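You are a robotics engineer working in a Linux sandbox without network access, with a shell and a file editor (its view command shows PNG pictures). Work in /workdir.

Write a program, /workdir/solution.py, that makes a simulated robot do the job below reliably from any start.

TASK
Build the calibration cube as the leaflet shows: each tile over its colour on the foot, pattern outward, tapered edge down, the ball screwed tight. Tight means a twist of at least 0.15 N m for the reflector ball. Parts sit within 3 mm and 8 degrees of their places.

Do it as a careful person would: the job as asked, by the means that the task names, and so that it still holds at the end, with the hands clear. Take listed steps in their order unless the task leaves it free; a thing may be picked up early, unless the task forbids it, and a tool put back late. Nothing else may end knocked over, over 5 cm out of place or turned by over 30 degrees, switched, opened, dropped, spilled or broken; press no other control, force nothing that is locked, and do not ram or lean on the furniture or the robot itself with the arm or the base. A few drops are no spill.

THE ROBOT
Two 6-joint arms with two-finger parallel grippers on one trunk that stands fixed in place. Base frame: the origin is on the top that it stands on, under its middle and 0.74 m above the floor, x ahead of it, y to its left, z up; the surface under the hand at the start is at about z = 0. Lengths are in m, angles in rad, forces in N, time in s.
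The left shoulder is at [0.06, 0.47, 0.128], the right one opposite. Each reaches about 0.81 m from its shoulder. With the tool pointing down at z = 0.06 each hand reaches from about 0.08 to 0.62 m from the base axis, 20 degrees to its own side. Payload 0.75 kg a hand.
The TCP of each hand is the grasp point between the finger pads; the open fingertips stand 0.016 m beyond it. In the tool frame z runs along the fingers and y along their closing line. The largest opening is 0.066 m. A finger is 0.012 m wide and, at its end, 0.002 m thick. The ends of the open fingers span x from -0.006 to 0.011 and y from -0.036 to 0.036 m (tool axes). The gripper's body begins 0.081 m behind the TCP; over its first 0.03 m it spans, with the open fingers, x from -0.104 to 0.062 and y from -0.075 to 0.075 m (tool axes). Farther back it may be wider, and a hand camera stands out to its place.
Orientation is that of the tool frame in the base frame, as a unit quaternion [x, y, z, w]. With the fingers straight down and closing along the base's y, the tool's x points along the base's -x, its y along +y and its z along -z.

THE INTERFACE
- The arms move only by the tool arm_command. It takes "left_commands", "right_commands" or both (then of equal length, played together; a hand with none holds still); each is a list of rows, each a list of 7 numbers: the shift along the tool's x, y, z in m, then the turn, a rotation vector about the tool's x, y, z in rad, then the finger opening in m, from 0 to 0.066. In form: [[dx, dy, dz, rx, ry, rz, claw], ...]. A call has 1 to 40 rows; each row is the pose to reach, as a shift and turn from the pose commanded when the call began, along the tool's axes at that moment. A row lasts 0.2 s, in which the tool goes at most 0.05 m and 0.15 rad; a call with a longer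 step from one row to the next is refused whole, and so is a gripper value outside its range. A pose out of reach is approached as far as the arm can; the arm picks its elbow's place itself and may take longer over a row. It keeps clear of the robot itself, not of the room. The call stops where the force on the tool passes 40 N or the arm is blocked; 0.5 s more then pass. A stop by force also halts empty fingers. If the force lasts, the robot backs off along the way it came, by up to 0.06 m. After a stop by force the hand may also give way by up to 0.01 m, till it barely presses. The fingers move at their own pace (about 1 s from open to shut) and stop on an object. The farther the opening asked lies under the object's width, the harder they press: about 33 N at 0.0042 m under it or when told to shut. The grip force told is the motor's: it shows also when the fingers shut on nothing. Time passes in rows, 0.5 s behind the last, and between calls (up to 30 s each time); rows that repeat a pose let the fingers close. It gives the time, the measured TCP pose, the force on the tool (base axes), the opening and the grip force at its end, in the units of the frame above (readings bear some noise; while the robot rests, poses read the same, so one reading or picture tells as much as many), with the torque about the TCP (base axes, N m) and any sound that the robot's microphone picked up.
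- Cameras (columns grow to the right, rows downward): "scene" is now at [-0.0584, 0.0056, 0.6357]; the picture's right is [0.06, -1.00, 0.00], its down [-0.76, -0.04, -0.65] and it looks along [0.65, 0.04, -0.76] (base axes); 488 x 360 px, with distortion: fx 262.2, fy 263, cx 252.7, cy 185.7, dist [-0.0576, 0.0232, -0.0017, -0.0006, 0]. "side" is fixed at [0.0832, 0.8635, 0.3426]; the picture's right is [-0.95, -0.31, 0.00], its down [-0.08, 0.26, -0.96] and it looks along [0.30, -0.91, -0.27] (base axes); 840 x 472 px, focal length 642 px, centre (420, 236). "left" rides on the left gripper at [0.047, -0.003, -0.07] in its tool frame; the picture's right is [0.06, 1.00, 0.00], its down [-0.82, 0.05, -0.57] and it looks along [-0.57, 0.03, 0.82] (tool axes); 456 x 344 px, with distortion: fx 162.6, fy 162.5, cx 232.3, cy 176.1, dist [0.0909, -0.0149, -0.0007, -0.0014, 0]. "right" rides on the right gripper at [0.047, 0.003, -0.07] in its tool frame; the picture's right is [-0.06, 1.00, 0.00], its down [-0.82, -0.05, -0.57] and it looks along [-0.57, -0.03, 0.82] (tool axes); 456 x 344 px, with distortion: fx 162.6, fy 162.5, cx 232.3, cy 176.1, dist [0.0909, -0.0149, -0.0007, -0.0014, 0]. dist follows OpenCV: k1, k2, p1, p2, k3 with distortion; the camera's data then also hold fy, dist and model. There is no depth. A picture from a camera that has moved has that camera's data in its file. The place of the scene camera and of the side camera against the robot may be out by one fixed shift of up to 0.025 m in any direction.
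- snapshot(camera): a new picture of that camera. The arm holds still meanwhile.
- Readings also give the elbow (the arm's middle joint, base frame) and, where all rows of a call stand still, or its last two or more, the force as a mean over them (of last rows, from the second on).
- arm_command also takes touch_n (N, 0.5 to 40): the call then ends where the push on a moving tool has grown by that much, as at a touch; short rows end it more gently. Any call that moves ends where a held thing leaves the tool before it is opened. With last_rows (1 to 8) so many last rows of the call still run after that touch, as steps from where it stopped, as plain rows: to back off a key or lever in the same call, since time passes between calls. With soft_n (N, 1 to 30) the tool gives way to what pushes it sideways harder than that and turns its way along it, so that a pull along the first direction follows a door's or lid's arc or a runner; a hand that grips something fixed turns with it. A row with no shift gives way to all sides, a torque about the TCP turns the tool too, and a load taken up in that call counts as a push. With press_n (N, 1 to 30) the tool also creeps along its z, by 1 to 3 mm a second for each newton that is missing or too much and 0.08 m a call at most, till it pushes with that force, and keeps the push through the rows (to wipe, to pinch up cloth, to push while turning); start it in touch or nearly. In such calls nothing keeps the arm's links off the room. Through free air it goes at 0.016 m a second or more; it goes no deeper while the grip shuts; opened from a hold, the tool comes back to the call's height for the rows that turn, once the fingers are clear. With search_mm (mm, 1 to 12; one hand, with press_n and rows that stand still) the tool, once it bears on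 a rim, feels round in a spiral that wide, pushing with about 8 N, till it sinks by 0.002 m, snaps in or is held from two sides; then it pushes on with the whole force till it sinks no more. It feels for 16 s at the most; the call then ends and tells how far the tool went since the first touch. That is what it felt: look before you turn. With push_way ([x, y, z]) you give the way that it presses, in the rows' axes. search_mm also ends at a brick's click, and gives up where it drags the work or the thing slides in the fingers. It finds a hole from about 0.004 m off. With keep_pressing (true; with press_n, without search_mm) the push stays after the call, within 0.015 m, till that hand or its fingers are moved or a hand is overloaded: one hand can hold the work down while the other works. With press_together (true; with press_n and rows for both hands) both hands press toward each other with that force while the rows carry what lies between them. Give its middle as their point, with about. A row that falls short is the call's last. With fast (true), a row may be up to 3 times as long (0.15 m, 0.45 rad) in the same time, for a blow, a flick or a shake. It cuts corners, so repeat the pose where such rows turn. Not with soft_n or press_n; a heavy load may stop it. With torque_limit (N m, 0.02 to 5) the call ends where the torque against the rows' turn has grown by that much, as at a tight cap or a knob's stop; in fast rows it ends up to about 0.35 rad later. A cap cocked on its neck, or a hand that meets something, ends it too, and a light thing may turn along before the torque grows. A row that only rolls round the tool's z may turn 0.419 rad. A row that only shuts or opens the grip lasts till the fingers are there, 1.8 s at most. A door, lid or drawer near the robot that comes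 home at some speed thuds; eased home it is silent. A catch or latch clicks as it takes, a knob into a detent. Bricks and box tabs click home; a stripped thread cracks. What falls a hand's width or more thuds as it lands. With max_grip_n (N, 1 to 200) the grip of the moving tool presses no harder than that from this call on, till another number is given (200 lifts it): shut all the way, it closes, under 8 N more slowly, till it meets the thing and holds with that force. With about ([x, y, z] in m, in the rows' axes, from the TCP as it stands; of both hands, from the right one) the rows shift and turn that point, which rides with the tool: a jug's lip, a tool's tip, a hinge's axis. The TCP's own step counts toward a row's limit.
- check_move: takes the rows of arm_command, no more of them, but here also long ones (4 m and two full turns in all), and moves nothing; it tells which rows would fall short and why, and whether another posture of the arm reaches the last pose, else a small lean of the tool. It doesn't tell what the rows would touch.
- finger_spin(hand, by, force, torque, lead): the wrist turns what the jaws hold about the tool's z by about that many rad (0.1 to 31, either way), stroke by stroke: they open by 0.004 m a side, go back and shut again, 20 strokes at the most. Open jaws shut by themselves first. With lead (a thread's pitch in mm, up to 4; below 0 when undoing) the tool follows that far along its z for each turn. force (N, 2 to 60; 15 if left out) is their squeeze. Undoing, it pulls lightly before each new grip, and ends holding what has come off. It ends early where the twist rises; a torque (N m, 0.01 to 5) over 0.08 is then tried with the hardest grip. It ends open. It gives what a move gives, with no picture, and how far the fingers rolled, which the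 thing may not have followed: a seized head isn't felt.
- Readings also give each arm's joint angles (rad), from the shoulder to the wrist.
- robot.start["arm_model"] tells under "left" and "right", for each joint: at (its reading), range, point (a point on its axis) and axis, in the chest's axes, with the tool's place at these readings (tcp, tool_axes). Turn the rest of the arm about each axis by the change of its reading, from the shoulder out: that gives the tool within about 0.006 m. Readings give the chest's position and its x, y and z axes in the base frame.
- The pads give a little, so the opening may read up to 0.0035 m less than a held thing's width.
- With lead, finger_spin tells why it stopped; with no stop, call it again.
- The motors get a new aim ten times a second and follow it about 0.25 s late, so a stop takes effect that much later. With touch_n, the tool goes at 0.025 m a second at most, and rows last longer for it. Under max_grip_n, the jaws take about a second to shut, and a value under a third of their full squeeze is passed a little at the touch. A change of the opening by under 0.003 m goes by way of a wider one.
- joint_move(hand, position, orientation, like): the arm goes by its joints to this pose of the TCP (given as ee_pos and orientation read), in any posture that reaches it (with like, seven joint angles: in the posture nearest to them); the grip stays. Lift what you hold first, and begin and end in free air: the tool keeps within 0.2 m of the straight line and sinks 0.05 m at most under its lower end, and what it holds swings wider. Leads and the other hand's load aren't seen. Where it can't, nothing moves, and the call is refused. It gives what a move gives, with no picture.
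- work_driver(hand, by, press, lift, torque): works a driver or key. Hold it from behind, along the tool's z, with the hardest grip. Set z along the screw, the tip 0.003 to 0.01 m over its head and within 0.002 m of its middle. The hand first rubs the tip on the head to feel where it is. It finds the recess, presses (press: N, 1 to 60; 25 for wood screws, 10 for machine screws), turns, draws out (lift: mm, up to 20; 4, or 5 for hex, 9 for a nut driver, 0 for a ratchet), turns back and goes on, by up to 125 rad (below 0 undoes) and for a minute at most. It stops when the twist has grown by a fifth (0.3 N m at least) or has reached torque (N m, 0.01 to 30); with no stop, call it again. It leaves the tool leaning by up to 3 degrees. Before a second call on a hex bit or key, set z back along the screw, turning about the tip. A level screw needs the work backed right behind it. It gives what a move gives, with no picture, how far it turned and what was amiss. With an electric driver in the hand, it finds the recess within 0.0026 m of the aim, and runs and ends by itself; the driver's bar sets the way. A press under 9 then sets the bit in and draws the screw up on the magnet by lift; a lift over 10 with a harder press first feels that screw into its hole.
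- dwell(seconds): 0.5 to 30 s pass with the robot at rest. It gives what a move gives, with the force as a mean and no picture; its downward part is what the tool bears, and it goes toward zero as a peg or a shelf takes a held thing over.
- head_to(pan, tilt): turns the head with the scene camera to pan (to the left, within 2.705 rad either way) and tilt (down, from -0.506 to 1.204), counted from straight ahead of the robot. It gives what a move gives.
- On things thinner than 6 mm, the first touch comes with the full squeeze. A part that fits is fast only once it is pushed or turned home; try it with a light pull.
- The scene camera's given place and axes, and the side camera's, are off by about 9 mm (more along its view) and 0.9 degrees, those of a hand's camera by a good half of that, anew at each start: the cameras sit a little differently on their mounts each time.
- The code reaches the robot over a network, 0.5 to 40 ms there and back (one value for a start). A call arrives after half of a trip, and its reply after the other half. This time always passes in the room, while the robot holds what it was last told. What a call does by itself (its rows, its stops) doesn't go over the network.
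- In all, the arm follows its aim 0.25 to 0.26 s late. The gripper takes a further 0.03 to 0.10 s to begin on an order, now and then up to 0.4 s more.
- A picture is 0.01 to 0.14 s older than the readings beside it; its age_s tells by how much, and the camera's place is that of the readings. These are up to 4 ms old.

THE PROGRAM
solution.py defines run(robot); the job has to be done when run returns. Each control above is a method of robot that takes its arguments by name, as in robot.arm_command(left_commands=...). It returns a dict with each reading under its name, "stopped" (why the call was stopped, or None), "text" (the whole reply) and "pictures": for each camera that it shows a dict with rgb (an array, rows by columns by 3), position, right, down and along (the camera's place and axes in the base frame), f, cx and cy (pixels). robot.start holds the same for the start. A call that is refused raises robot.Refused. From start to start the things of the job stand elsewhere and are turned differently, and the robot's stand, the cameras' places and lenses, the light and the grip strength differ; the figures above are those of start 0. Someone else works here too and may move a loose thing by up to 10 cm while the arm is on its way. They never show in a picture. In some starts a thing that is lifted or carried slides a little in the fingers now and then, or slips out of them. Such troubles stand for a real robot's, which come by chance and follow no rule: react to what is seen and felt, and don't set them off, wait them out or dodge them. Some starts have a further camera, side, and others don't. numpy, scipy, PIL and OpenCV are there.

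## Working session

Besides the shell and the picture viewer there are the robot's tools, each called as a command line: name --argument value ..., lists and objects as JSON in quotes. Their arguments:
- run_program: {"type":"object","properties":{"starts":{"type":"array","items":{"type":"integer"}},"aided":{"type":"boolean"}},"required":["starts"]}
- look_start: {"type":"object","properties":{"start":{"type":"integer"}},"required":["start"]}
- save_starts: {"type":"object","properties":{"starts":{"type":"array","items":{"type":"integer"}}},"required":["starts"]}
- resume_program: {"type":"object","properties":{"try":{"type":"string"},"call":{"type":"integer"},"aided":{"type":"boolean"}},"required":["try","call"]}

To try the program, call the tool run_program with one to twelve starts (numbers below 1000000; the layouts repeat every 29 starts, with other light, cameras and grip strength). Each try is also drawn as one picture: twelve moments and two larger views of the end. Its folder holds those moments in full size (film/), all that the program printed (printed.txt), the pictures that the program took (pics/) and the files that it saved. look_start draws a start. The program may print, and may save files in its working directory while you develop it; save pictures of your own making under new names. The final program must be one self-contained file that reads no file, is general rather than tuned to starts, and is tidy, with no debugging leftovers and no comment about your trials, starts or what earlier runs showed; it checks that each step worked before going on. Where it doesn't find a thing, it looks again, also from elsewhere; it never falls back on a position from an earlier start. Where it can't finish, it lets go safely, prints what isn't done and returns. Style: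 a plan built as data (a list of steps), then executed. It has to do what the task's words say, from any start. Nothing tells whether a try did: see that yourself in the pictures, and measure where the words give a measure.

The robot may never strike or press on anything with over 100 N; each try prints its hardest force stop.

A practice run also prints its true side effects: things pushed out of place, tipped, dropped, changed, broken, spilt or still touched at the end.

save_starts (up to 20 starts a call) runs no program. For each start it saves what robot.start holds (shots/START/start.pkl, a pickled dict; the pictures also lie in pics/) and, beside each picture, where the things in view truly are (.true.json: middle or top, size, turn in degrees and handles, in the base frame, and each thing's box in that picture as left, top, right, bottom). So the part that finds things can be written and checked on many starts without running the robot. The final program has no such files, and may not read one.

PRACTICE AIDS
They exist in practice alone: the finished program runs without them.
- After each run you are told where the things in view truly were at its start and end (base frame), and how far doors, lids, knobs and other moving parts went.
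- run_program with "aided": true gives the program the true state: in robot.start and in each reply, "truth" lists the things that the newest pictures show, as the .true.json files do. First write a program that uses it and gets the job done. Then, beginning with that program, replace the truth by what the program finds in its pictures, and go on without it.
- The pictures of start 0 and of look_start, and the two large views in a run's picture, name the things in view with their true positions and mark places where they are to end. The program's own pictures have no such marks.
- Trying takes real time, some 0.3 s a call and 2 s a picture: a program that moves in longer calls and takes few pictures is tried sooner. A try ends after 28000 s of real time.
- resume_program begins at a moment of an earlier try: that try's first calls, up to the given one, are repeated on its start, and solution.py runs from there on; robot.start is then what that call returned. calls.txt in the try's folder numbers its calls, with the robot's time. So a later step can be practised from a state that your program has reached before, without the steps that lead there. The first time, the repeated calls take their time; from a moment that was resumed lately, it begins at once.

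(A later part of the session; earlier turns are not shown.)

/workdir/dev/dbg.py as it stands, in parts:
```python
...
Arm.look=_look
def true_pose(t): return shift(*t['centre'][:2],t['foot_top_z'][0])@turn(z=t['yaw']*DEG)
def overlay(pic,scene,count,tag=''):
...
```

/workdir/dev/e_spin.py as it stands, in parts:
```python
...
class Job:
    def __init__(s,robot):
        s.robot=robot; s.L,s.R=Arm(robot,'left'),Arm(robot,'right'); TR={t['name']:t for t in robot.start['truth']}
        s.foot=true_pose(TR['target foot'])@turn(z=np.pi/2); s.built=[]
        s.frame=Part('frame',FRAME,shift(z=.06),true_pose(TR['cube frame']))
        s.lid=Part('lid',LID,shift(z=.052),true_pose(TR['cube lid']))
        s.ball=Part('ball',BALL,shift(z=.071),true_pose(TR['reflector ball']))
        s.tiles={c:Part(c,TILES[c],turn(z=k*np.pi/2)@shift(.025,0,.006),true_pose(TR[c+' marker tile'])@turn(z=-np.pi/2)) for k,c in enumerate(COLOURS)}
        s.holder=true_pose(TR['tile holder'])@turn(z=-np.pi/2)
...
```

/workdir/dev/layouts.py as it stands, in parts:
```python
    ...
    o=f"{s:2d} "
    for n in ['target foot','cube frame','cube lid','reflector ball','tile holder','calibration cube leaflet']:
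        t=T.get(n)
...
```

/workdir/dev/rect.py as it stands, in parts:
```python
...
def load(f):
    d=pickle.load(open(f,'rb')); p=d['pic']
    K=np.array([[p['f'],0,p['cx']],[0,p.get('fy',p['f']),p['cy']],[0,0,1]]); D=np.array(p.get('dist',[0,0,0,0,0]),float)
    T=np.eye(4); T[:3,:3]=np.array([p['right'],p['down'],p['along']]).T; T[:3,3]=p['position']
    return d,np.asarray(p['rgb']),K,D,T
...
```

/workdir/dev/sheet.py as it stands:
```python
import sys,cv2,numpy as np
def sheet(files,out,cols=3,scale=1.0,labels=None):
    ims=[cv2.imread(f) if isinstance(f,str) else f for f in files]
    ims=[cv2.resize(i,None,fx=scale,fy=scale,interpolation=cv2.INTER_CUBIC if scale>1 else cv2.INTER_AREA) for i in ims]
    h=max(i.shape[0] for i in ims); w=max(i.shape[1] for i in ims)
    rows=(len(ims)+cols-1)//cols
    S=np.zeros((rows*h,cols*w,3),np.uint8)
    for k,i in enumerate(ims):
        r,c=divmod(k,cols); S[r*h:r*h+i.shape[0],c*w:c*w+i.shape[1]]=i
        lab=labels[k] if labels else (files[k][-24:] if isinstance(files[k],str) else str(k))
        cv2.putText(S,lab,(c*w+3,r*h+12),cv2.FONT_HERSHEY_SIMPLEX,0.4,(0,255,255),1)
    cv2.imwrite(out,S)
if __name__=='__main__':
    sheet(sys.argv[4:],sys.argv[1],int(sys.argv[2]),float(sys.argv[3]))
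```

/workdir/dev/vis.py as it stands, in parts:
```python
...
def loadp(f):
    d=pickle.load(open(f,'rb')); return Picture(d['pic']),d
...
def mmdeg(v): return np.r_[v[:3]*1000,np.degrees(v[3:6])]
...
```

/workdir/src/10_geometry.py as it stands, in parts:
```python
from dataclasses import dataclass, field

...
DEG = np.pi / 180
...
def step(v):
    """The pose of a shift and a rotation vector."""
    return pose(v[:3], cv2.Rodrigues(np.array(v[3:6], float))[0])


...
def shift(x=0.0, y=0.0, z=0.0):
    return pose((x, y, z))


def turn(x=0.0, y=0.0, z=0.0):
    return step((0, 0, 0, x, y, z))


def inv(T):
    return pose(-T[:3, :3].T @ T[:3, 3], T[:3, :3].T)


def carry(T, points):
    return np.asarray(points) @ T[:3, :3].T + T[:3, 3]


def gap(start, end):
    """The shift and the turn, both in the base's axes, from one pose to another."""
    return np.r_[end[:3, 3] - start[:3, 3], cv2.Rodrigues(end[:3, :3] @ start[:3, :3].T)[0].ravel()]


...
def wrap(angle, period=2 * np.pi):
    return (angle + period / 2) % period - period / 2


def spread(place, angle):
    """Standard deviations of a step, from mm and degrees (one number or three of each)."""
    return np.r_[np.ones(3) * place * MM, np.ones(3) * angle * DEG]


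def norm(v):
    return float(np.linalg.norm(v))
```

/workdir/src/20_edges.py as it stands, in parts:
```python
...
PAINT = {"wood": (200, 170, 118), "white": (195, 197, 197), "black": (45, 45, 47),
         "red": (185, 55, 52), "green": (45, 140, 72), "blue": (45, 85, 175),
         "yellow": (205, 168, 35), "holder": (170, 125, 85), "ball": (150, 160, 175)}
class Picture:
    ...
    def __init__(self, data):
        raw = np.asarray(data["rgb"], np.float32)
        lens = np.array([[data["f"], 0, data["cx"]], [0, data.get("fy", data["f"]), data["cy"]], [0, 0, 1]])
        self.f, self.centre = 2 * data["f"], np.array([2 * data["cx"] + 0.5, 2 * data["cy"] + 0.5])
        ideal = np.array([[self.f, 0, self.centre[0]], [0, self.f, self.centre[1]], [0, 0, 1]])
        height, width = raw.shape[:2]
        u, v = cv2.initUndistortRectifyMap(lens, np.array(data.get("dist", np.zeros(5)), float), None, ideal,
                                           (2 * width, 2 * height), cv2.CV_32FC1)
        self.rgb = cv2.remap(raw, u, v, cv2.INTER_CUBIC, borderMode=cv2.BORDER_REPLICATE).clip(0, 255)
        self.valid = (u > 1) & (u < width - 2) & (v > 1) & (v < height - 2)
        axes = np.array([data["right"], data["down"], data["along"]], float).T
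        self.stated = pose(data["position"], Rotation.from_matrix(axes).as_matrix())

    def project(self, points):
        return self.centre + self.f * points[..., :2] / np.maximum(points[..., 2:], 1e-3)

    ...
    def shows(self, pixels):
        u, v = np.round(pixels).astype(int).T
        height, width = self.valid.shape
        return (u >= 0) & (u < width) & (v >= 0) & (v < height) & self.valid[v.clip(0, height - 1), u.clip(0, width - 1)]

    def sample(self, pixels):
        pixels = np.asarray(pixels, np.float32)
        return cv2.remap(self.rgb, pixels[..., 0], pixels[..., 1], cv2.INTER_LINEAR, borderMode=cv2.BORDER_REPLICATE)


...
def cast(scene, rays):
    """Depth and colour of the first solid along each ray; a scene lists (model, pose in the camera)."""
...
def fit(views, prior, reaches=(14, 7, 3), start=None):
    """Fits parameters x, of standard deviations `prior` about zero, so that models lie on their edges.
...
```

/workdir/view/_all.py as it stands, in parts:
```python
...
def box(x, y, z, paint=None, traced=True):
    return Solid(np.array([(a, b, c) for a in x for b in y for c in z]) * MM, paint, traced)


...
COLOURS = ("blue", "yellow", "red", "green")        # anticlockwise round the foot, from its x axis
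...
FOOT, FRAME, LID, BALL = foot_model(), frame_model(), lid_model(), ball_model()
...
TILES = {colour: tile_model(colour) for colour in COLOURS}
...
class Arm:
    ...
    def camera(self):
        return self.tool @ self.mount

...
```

View /workdir/view/a.png

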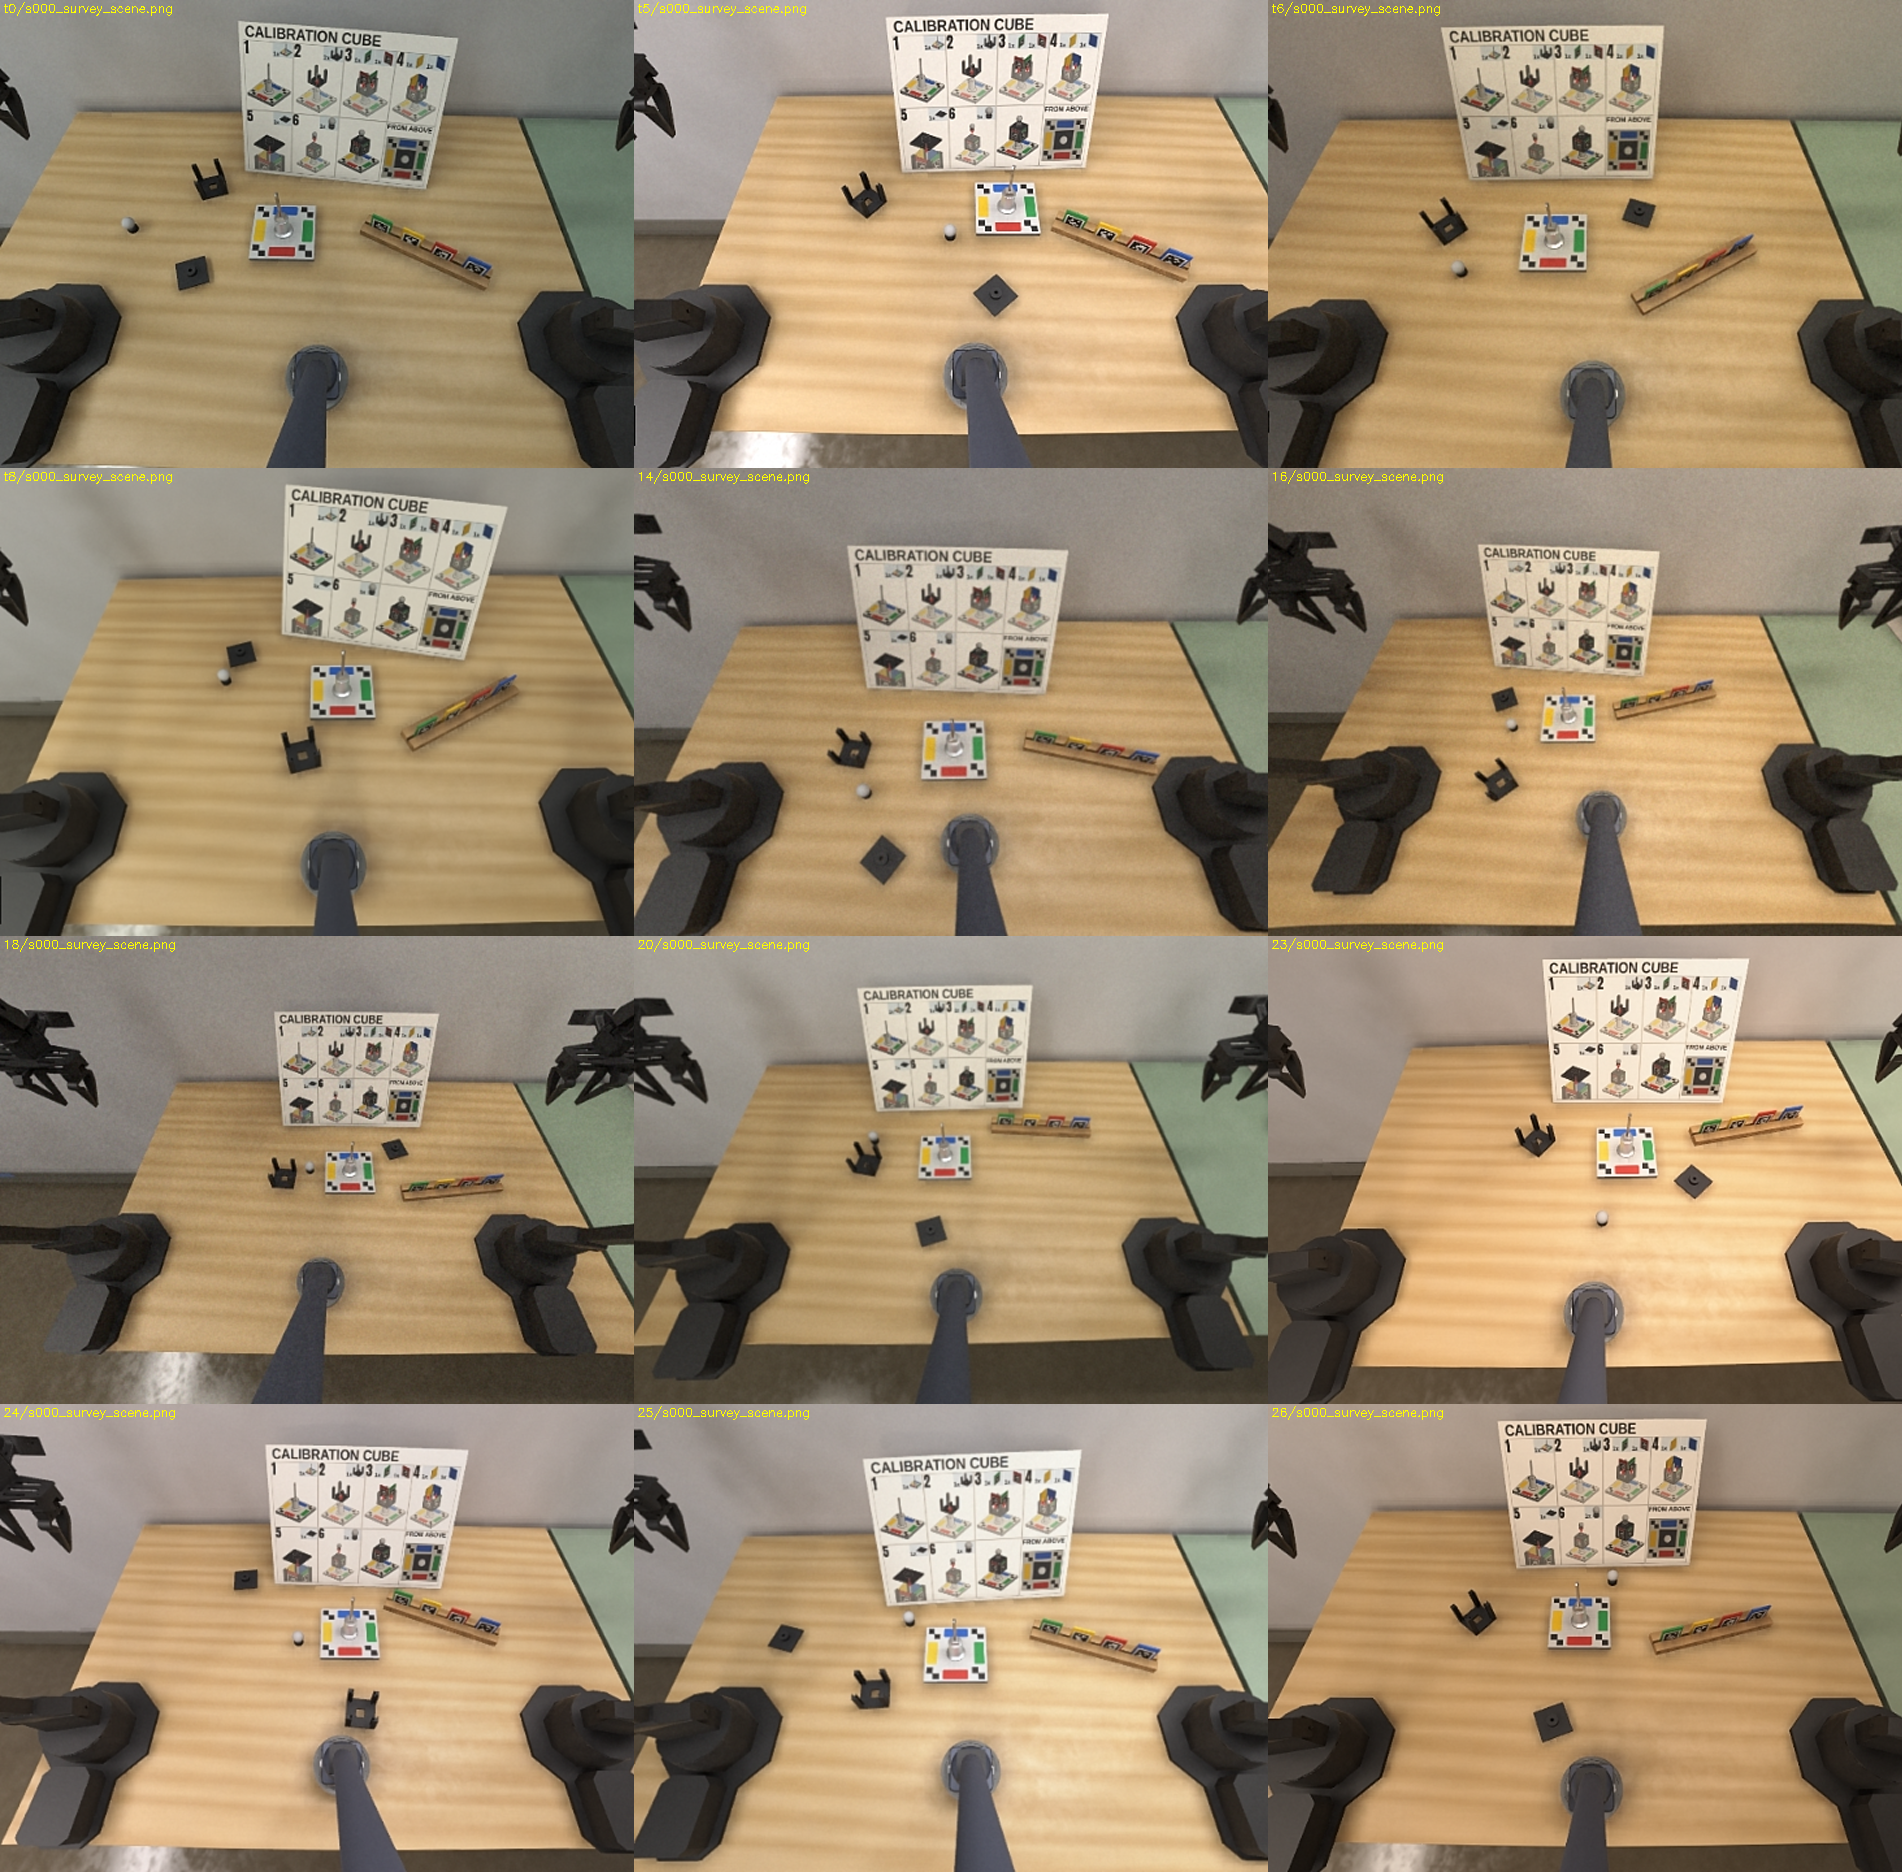

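```bash
cd /workdir && python3 -c "import cv2,scipy,numpy,sys;print(cv2.__version__,scipy.__version__,numpy.__version__,sys.version)"
cat > src/25_search.py <<'EOF'


# ---------------------------------------------------------------- searching a whole picture

TONES = np.array([[1, 0, -1], [0.6, -1.2, 0.6], [0.2, 0.2, 0.2]], np.float32).T


def wood_of(picture):
    """The colour that the table has in this picture."""
    rgb = picture.rgb[::4, ::4][picture.valid[::4, ::4]]
    red, green, blue = rgb.T
    wooden = (red > 70) & (green < red) & (green > 0.7 * red) & (blue < 0.85 * green) & (blue > 0.45 * green)
    return np.median(rgb[wooden], axis=0) if wooden.any() else np.array(PAINT["wood"], np.float32)


def match(picture, camera, model, poses, reach):
    """Slides renderings of a model over the table, up to `reach` from each pose; gives (likeness, pose) of each."""
    eye, view, wood = camera[:3, 3], inv(camera), np.array(PAINT["wood"], np.float32)
    corners = np.vstack([solid.corners for solid in model if solid.paint])
    size = np.ptp(corners, axis=0).max()
    cell, anchor = size / 28, carry(poses[0], (corners.min(0) + corners.max(0)) / 2)
    ways = np.array([carry(T, corners) for T in poses]) - eye
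    if ways[..., 2].max() > -0.02 or norm(anchor - eye) > 2.6 * (eye[2] - anchor[2]):
        return []
    shadow = eye + ways * (anchor[2] - eye[2]) / ways[..., 2:] - anchor
    half, slide = int(np.abs(shadow).max() / cell) + 4, int(reach / cell) + 1
    ticks = np.arange(-half - slide, half + slide + 1) * cell
    rays = carry(view, anchor + np.stack(np.broadcast_arrays(ticks[:, None], ticks, 0.0), -1))
    pixels = picture.project(rays)
    shown = picture.shows(pixels.reshape(-1, 2)).reshape(*pixels.shape[:2], 1)
    seen = cv2.GaussianBlur(((picture.sample(pixels) / picture.wood - 1) * wood * shown) @ TONES, (0, 0), 0.8)
    energy = (seen ** 2).sum(2)
    if (energy > 50 ** 2).sum() < 20:
        return []
    rays = rays[slide:-slide, slide:-slide]
    blur = np.hypot(0.8, 1.6 * norm(anchor - eye) / picture.f / cell)
    found = []
    for T in poses:
        colour = cast([(model, view @ T)], (rays / rays[..., 2:]).reshape(-1, 3))[1].reshape(rays.shape).astype(np.float32)
        drawn = np.nan_to_num(colour - wood) @ TONES
        around = cv2.dilate(drawn.any(2).astype(np.float32), np.ones((7, 7))) * ~np.isnan(colour[..., 0])
        drawn = cv2.GaussianBlur(drawn, (0, 0), blur)
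        likeness = 2 * cv2.matchTemplate(seen, drawn, cv2.TM_CCORR) / (
            (drawn ** 2).sum() + cv2.matchTemplate(energy, around, cv2.TM_CCORR) + 1)
        x, y = np.unravel_index(likeness.argmax(), likeness.shape)
        found.append((float(likeness[x, y]), shift((x - slide) * cell, (y - slide) * cell) @ T))
    return found


def search(picture, camera, model, rests, period, centre, reach, allowed=lambda T: True):
    """Where a model lies on the table within `reach` of a place: (likeness, pose), the likeliest first."""
    count = int(reach / (0.125 * camera[2, 3])) + 1
    ticks = (2 * np.arange(count) + 1 - count) * reach / count
    middle = np.mean([solid.middle for solid in model], axis=0)
    found = []
    for x, y, rest in product(ticks + centre[0], ticks + centre[1], rests):
        rest = shift(*-carry(rest, middle)[:2]) @ rest
        poses = [shift(x, y) @ turn(z=yaw) @ rest for yaw in np.arange(0, period - DEG, 18 * DEG)]
        found += sorted(match(picture, camera, model, poses, reach / count), key=lambda f: -f[0])[:2]
    found = sorted((f for f in found if allowed(f[1])), key=lambda f: -f[0])[:5]
    for k, (_, T) in enumerate(found):
        at = shift(*carry(T, middle))
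        poses = [at @ turn(z=yaw * DEG) @ inv(at) @ T for yaw in (0, -4, 4, -8, 8, -12, 12)]
        found[k] = max(match(picture, camera, model, poses, 0.012), key=lambda f: f[0], default=(0, T))
    return sorted(found, key=lambda f: -f[0])
EOF
sed -i 's/^from dataclasses import dataclass, field/from dataclasses import dataclass, field\nfrom itertools import product/' src/10_geometry.py
python3 - <<'EOF'
import re
s=open('/workdir/src/20_edges.py').read()
s=s.replace("""as_matrix())

    def project""","""as_matrix())
        self.wood = wood_of(self)

    def project""")
open('/workdir/src/20_edges.py','w').write(s)
EOF
cat > dev/t_search.py <<'EOF'
from vis import *
def true_pose(t): return shift(*t['centre'][:2],t['foot_top_z'][0])@turn(z=t['yaw']*DEG)
I=np.eye(4)
for f in sorted(glob.glob('runs/018_*/s000*.pkl')):
    pic,d=loadp(f); TR={t['name']:t for t in d['truth']}; cam=pic.stated
    t=time.time(); r=search(pic,cam,FOOT,[I],2*np.pi,(0.25,0),0.3); foot=true_pose(TR['target foot'])@turn(z=np.pi/2)
    o=f"{f[9:17]} foot {r[0][0]:.2f} {mmdeg(gap(foot,r[0][1]))[[0,1,5]].round()} {time.time()-t:.1f}s"
    F=r[0][1]; q=fit(lambda x:[(pic,[(FOOT,inv(cam)@F@step(x))],1)],spread((10,10,10),(1,1,5)),(7,4,3)); seenF=inv(cam)@F@step(q.x)
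    q=fit(lambda x:[(pic,[(FOOT,inv(shift(*x[:3])@cam@turn(*x[3:]))@foot)],1)],spread(15,0.9),(5,3),start=np.r_[(foot@inv(seenF))[:3,3]*0+foot[:3,3]-(cam@seenF)[:3,3],0,0,0]); cam=shift(*q.x[:3])@cam@turn(*q.x[3:])
    print(o,f'{q.agreeing}/{q.expected}',mmdeg(q.x).round(1))
    lf=TR.get('calibration cube leaflet',{'centre':[foot[0,3]+.25]})['centre'][0]
    ok=lambda T: np.abs((inv(foot)@T)[:2,3]).max()>0.07 and T[0,3]<lf-0.09 and abs(T[1,3])<.55
    o='   '
    for n,m,rest,per,off in [('cube frame',FRAME,I,np.pi/2,0),('cube lid',LID,I,np.pi/2,0),('reflector ball',BALL,I,.1,0)]+[(c+' marker tile',TILES[c]+[box((s*2.3,s*22),(-25,25),(-6,12),'holder') for s in (-1,1)],shift(z=.006),2*np.pi,-np.pi/2) for c in COLOURS]:
        t=time.time(); r=search(pic,cam,m,[rest],per,(0.2,0),0.5,ok); T=true_pose(TR[n])@turn(z=off)
        g=mmdeg(gap(T,r[0][1])); oth=[a for a,b in r if norm(b[:2,3]-T[:2,3])>.025]
        o+=f"{n.replace('cube ','')[:5]} {r[0][0]:.2f}/{max(oth+[0]):.2f} {norm(g[:2]):.0f}mm {np.degrees(wrap(g[5]*DEG,per)):.0f}° {time.time()-t:.1f}s | "
    print(o)
EOF
python3 dev/t_search.py
```

```text
4.12.0 1.16.1 2.3.5 3.13.15 (main, Aug  5 2026, 12:25:43) [GCC 15.3.0]Traceback (most recent call last):
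  File "/workdir/dev/t_search.py", line 6, in <module>
    t=time.time(); r=search(pic,cam,FOOT,[I],2*np.pi,(0.25,0),0.3); foot=true_pose(TR['target foot'])@turn(z=np.pi/2)
                                                                                   ~~^^^^^^^^^^^^^^^
KeyError: 'target foot'
```

```bash
cd /workdir && cat >> dev/vis.py <<'EOF'
def true_pose(t): return shift(*t['centre'][:2],t['foot_top_z'][0])@turn(z=t['yaw']*DEG)
def truth(s):
    T={}
    for f in glob.glob(f'/workdir/shots/{s%29}/pics/*.true.json'):
        for t in json.load(open(f))['things']: T[t['name']]=t
    return T
EOF
sed -i "s/TR={t\['name'\]:t for t in d\['truth'\]}/TR=truth(int(f.split('start')[1].split('\/')[0]))/; /^def true_pose/d" dev/t_search.py && python3 dev/t_search.py
```

```text
start0/s foot 0.97 [14. 16.  0.] 1.6s [118]/[118] [-10.3 -14.7  -4.4   0.1   0.2  -0.6]
   frame 0.98/0.87 0mm -1° 2.7s | lid 0.99/0.94 0mm -2° 1.1s | refle 0.92/0.81 2mm 2° 0.5s | blue  0.91/0.72 2mm -2° 5.1s | yello 0.84/0.40 2mm 4° 5.3s | red m 0.84/0.69 1mm 0° 6.9s | green 0.89/0.74 1mm 0° 6.0s | 
start14/ foot 0.98 [-8. -9.  0.] 3.0s [127]/[127] [ 13.7   4.7 -11.8   0.   -0.3   0.8]
   frame 0.99/0.93 2mm -1° 4.1s | lid 0.99/0.95 2mm 1° 1.4s | refle 0.91/0.83 2mm 2° 0.7s | blue  0.89/0.70 2mm 1° 6.7s | yello 0.80/0.40 2mm -1° 8.9s | red m 0.83/0.51 3mm 1° 6.3s | green 0.88/0.75 0mm 1° 5.6s | 
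start16/ foot 0.99 [16. -8.  0.] 1.8s [72]/[72] [-10.5   5.1  -6.5  -0.1  -0.2   0.3]
   frame 0.98/0.86 3mm -2° 3.0s | lid 0.99/0.95 2mm -1° 1.3s | refle 0.91/0.86 0mm -3° 0.6s | blue  0.87/0.74 3mm 0° 6.0s | yello 0.81/0.42 2mm -4° 5.4s | red m 0.84/0.52 3mm -4° 5.8s | green 0.85/0.76 2mm 0° 5.5s | 
start18/ foot 1.00 [ 5. 16.  0.] 1.6s [63]/[63] [-10.2 -13.1   2.3   0.2   0.3  -0.1]
   frame 0.98/0.89 2mm 1° 2.6s | lid 0.99/0.95 0mm 0° 1.2s | refle 0.93/0.86 1mm 2° 0.4s | blue  0.90/0.75 5mm 2° 5.6s | yello 0.74/0.38 6mm -12° 5.9s | red m 0.79/0.70 5mm -2° 5.2s | green 0.87/0.75 1mm 0° 5.2s | 
start20/ foot 0.99 [-4. 19.  0.] 1.7s [67]/[67] [ -1.4 -11.8   3.4   0.2   0.4   0.7]
   frame 0.97/0.91 1mm 0° 2.5s | lid 0.99/0.96 2mm 1° 1.0s | refle 0.91/0.89 2mm 0° 0.5s | blue  0.91/0.71 1mm 8° 4.6s | yello 0.91/0.00 0mm -4° 4.7s | red m 0.91/0.72 1mm -4° 5.1s | green 0.92/0.78 1mm -4° 4.7s | 
start23/ foot 0.98 [6. 6. 0.] 1.6s [93]/[93] [ 10.1 -11.5  -4.4  -0.6  -0.3   0.9]
   frame 0.98/0.87 2mm -2° 2.5s | lid 0.98/0.93 1mm 0° 1.2s | refle 0.88/0.85 1mm -0° 0.5s | blue  0.87/0.69 5mm 4° 5.1s | yello 0.73/0.47 2mm -10° 5.2s | red m 0.82/0.70 1mm -2° 5.1s | green 0.86/0.75 0mm 4° 5.1s | 
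start24/ foot 0.98 [ 23. -25.   0.] 1.3s [89]/[89] [-8.7 17.2 -9.9 -0.5 -0.6 -0.3]
   frame 0.98/0.86 3mm 0° 2.4s | lid 0.95/0.95 445mm -11° 1.2s | refle 0.89/0.84 1mm 1° 0.5s | blue  0.88/0.74 2mm -2° 5.1s | yello 0.83/0.36 1mm -2° 5.1s | red m 0.85/0.75 1mm 0° 5.2s | green 0.88/0.77 1mm 0° 5.3s | 
start25/ foot 0.98 [ 16. -13.   0.] 1.5s [118]/[118] [-1.7  6.6 -9.3 -0.7 -0.5  0.2]
   frame 0.99/0.89 2mm 0° 2.6s | lid 0.98/0.95 2mm 1° 1.1s | refle 0.90/0.84 1mm -3° 0.5s | blue  0.89/0.72 3mm 6° 5.2s | yello 0.85/0.00 1mm 0° 5.2s | red m 0.88/0.72 2mm -4° 3.9s | green 0.89/0.77 2mm 0° 4.3s | 
start26/ foot 0.98 [-4. 10.  0.] 1.6s [98]/[98] [16.4 -7.9 -7.7 -0.5  0.  -0.1]
   frame 0.97/0.92 1mm -1° 2.6s | lid 0.99/0.93 1mm 0° 1.0s | refle 0.92/0.84 1mm 1° 0.5s | blue  0.86/0.69 3mm -1° 5.1s | yello 0.75/0.38 3mm -1° 5.3s | red m 0.75/0.73 0mm -1° 5.3s | green 0.88/0.73 2mm -3° 5.3s | 
start5/s foot 0.97 [ 20. -22.   0.] 1.6s [104]/[104] [-2.6 15.9 -9.1 -0.7 -0.3  0. ]
   frame 0.97/0.89 0mm 0° 2.2s | lid 0.99/0.93 1mm -1° 1.2s | refle 0.91/0.82 0mm -2° 0.5s | blue  0.93/0.68 2mm 2° 4.7s | yello 0.87/0.38 1mm 2° 4.2s | red m 0.87/0.71 2mm 2° 5.3s | green 0.92/0.76 1mm 0° 5.4s | 
start6/s foot 0.98 [-14.  11.   0.] 1.6s [125]/[125] [ 12.9  -3.2 -11.7   0.5   0.4  -0. ]
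   frame 0.97/0.90 0mm 1° 2.4s | lid 0.99/0.94 1mm 2° 1.1s | refle 0.91/0.81 1mm 3° 0.5s | blue  0.86/0.72 2mm 4° 4.6s | yello 0.65/0.42 3mm -2° 4.6s | red m 0.71/0.69 0mm -2° 4.3s | green 0.82/0.73 2mm -2° 4.5s | 
start8/s foot 0.99 [-18.  -7.   0.] 1.5s [118]/[118] [ 9.7  5.  -4.1  0.8 -0.1  0.3]
   frame 0.98/0.89 1mm -1° 2.3s | lid 0.98/0.96 2mm 0° 1.0s | refle 0.91/0.85 2mm 1° 0.5s | blue  0.87/0.72 4mm 2° 4.6s | yello 0.62/0.36 6mm -6° 4.5s | red m 0.72/0.72 275mm -32° 4.5s | green 0.84/0.70 0mm 0° 4.5s | 
```

```bash
cd /workdir && python3 - <<'EOF'
import pickle,numpy as np
st=pickle.load(open('shots/0/start.pkl','rb'))
m=st['arm_model']['left']
for k,v in m.items(): print(k,np.round(v,3).tolist())
print([k for k in st])
EOF
grep -n "stopped\|heard" -r runs/01[4-7]*/printed.txt | head -5; tail -30 runs/017_start2/printed.txt | cut -c1-260; head -c 1500 runs/017_start2/calls.txt | tail -c 500
```

```text
at [0.864, 0.037, 0.0, 1.387, 0.002, 1.733, 0.861]
range [[-3.054, 3.054], [-1.815, 1.222], [0.0, 0.0], [0.035, 3.107], [-3.054, 3.054], [-1.833, 2.199], [-3.054, 3.054]]
point [[0.06, 0.47, -0.048], [0.06, 0.47, 0.0], [0.06, 0.47, 0.0], [0.106, 0.416, 0.298], [0.234, 0.266, 0.327], [0.298, 0.191, 0.342], [0.297, 0.192, 0.237]]
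axis [[0.0, 0.0, -1.0], [0.761, 0.649, 0.0], [0.0, 0.0, 0.0], [0.761, 0.649, 0.0], [-0.642, 0.752, -0.147], [0.761, 0.649, -0.002], [0.011, -0.01, 1.0]]
runs/015_start2/printed.txt:1:['stopped', 'text', 'clock', 'left_ee_pos', 'left_orientation', 'left_wrist_force', 'left_torque', 'left_width', 'left_gripper_force', 'left_joint angles', 'left_elbow', 'right_ee_pos', 'right_orientation', 'right_wrist_force', 'right_torque', 'right_width', 'right_gripper_force', 'right_joint angles', 'right_elbow', 'chest position', 'chest axes', 'head pan, tilt', 'taken', 'truth', 'pictures', 'arm_model']
runs/015_start2/printed.txt:3:512.0 [0.231, -0.0243, 0.1942] J6 -1.534 F [-1.7, 3.4, -3.6] M [-0.1, -0.09, 0.0] w 0.066 ['stopped: the force on the tool changed by as much as was asked; the commanded pose is now the measured one', 'fingers rolled: 2.269', 'strokes: 2']
runs/015_start2/printed.txt:5:515.6 [0.2318, -0.0251, 0.1918] J6 -1.534 F [4.1, -9.3, 2.2] M [0.12, 0.03, -0.01] w 0.0 ['fingers rolled: 0.0', 'strokes: 0', 'stopped: the jaws are shut, and hold nothing']
runs/017_start2/printed.txt:49:   turn stopped in row 4 (left hand): the torque grew by the amount asked; the commanded pose is now the measured one F [0.7, -0.3, -1.1] Mz -0.15 w 0.0202 14.1 z 150.6 lag6 0 []
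runs/017_start2/printed.txt:59:   turn stopped in row 22 (left hand): the torque grew by the amount asked; the commanded pose is now the measured one F [-1.0, 3.6, -0.4] Mz -0.12 w 0.0204 14.0 z 148.1 lag6 0 []
   shut  F [-0.9, 5.5, 0.5] Mz 0.01 w 0.0207 13.6 z 155.1 lag6 0 []
   turn  F [1.7, -3.9, 11.3] Mz 0.11 w 0.0207 14.4 z 150.5 lag6 -19 []
   fit s007_look_left ['240/243', '70/73'] [ 0.82 -0.34  0.33 -0.02 -0.23  0.1 ] 0.2s
15 h 131.8595741493213 reflector ball: [0.241, -0.018, 0.15] yaw 144.0 tilt 0 z [0.131, 0.169]; target foot: [0.241, -0.018, 0.069] yaw -86.0 tilt 0 z [0.0, 0.139]
   shut  F [1.2, -3.5, -0.4] Mz -0.06 w 0.0202 14.0 z 150.5 lag6 0 []
   turn stopped in row 4 (left hand): the torque grew by the amount asked; the commanded pose is now the measured one F [0.7, -0.3, -1.1] Mz -0.15 w 0.0202 14.1 z 150.6 lag6 0 []
   fit s008_look_left ['238/240', '69/73'] [ 0.39 -0.03  0.54 -0.03 -0.18  0.01] 0.3s
16 h 131.8107560117214 reflector ball: [0.241, -0.018, 0.15] yaw 137.0 tilt 0 z [0.131, 0.169]; target foot: [0.241, -0.018, 0.069] yaw -86.0 tilt 0 z [0.0, 0.139]
   shut  F [-1.7, 6.2, 0.1] Mz 0.0 w 0.0206 14.1 z 152.2 lag6 -3 []
   turn  F [0.9, -3.9, 6.9] Mz 0.2 w 0.0202 12.9 z 147.9 lag6 -31 []
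   shut  F [-2.9, 8.6, 0.5] Mz 0.03 w 0.0207 14.3 z 153.6 lag6 -1 []
   turn  F [-2.5, 0.4, 5.5] Mz 0.09 w 0.0197 13.4 z 147.8 lag6 -14 []
   fit s009_look_left ['241/244', '65/72'] [ 1.84 -3.21  0.42  0.03 -0.13  2.64] 0.2s
18 h 131.78973996163077 reflector ball: [0.243, -0.015, 0.15] yaw 81.0 tilt 0 z [0.131, 0.169]; target foot: [0.243, -0.015, 0.069] yaw -84.0 tilt 0 z [0.0, 0.139]
   shut  F [-1.5, 1.9, 0.1] Mz 0.0 w 0.0206 13.8 z 147.8 lag6 4 []
   turn stopped in row 22 (left hand): the torque grew by the amount asked; the commanded pose is now the measured one F [-1.0, 3.6, -0.4] Mz -0.12 w 0.0204 14.0 z 148.1 lag6 0 []
   fit s010_look_left ['236/238', '61/72'] [ 1.15 -1.94  0.64  0.03 -0.17  1.81] 0.2s
19 h 131.72134086873277 reflector ball: [0.244, -0.013, 0.15] yaw 71.0 tilt 0 z [0.131, 0.169]; target foot: [0.244, -0.013, 0.069] yaw -82.0 tilt 0 z [0.0, 0.139]
   shut  F [0.3, -2.1, -0.2] Mz 0.01 w 0.0206 13.8 z 146.4 lag6 -4 []
   turn  F [0.8, 0.9, 0.3] Mz 0.08 w 0.0202 13.7 z 145.9 lag6 -10 []
   shut  F [-0.9, 5.0, 0.4] Mz 0.02 w 0.0207 14.2 z 156.2 lag6 -3 []
   turn  F [-0.8, -1.8, 9.1] Mz 0.23 w 0.0201 12.4 z 149.9 lag6 -21 []
   fit s011_look_left ['238/240', '53/68'] [ 3.37 -5.68  0.81  0.04 -0.16  4.73] 0.3s
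21 h 131.7918885931694 reflector ball: [0.248, -0.008, 0.15] yaw 76.0 tilt 0 z [0.131, 0.169]; target foot: [0.248, -0.008, 0.069] yaw -77.0 tilt 0 z [0.0, 0.139]
   shut  F [0.6, -2.7, -0.4] Mz -0.02 w 0.0206 14.3 z 147.4 lag6 -1 []
   turn  F [2.4, -5.1, -0.3] Mz 0.02 w 0.0202 13.3 z 145.7 lag6 -14 []
   shut  F [-1.2, 4.1, -1.0] Mz -0.02 w 0.0207 13.9 z 154.8 lag6 1 []
   turn stopped in row 16 (left hand): the torque grew by the amount asked; the commanded pose is now the measured one F [2.2, -1.8, 0.1] Mz -0.15 w 0.0206 13.3 z 152.6 lag6 0 []
   fit s012_look_left ['63/238', '5/70'] [ 0.3   0.23 -1.22  1.16  0.02  2.18] 0.2s
23 h 132.12148210450573 reflector ball: [0.251, 0.0, 0.15] yaw 82.0 tilt 0 z [0.131, 0.169]; target foot: [0.251, 0.0, 0.069] yaw -70.0 tilt 0 z [0.0, 0.139]
5.8 s arm_command
50 115.8 s snapshot
51 120.1 s arm_command
52 120.1 s snapshot
53 124.2 s arm_command
54 124.3 s snapshot
55 128.4 s arm_command
56 130.0 s arm_command
57 134.0 s arm_command
58 138.5 s arm_command
59 138.6 s snapshot
60 143.2 s arm_command
61 143.2 s snapshot
62 147.8 s arm_command
63 147.8 s snapshot
64 152.3 s arm_command
65 152.4 s snapshot
66 157.1 s arm_command
67 161.0 s arm_command
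68 161.0 s snapshot
69 162.6 s arm_command
70 164.7 s arm_command
71 164.8 s snapshot
72 Traceback (most recent call last):
  File "<stdin>", line 4, in <module>
    return _wrapfunc(a, 'round', decimals=decimals, out=out)
    return _wrapit(obj, method, *args, **kwds)
    result = getattr(arr, method)(*args, **kwds)
numpy._core._exceptions._UFuncOutputCastingError: Cannot cast ufunc 'multiply' output from dtype('float64') to dtype('bool') with casting rule 'same_kind'
```

```bash
cd /workdir && ls runs/014_start2/film; python3 dev/sheet.py view/a.png 2 1.1 start0/pics/000_side.png $(ls runs/014_start2/film/*.png | sed -n '3p;6p;11p')
```

```text
00_0s.png
01_21s.png
02_49s.png
03_72s.png
04_112s.png
05_139s.png
06_182s.png
07_218s.png
08_275s.png
09_329s.png
10_423s.png
11_475s.png
```

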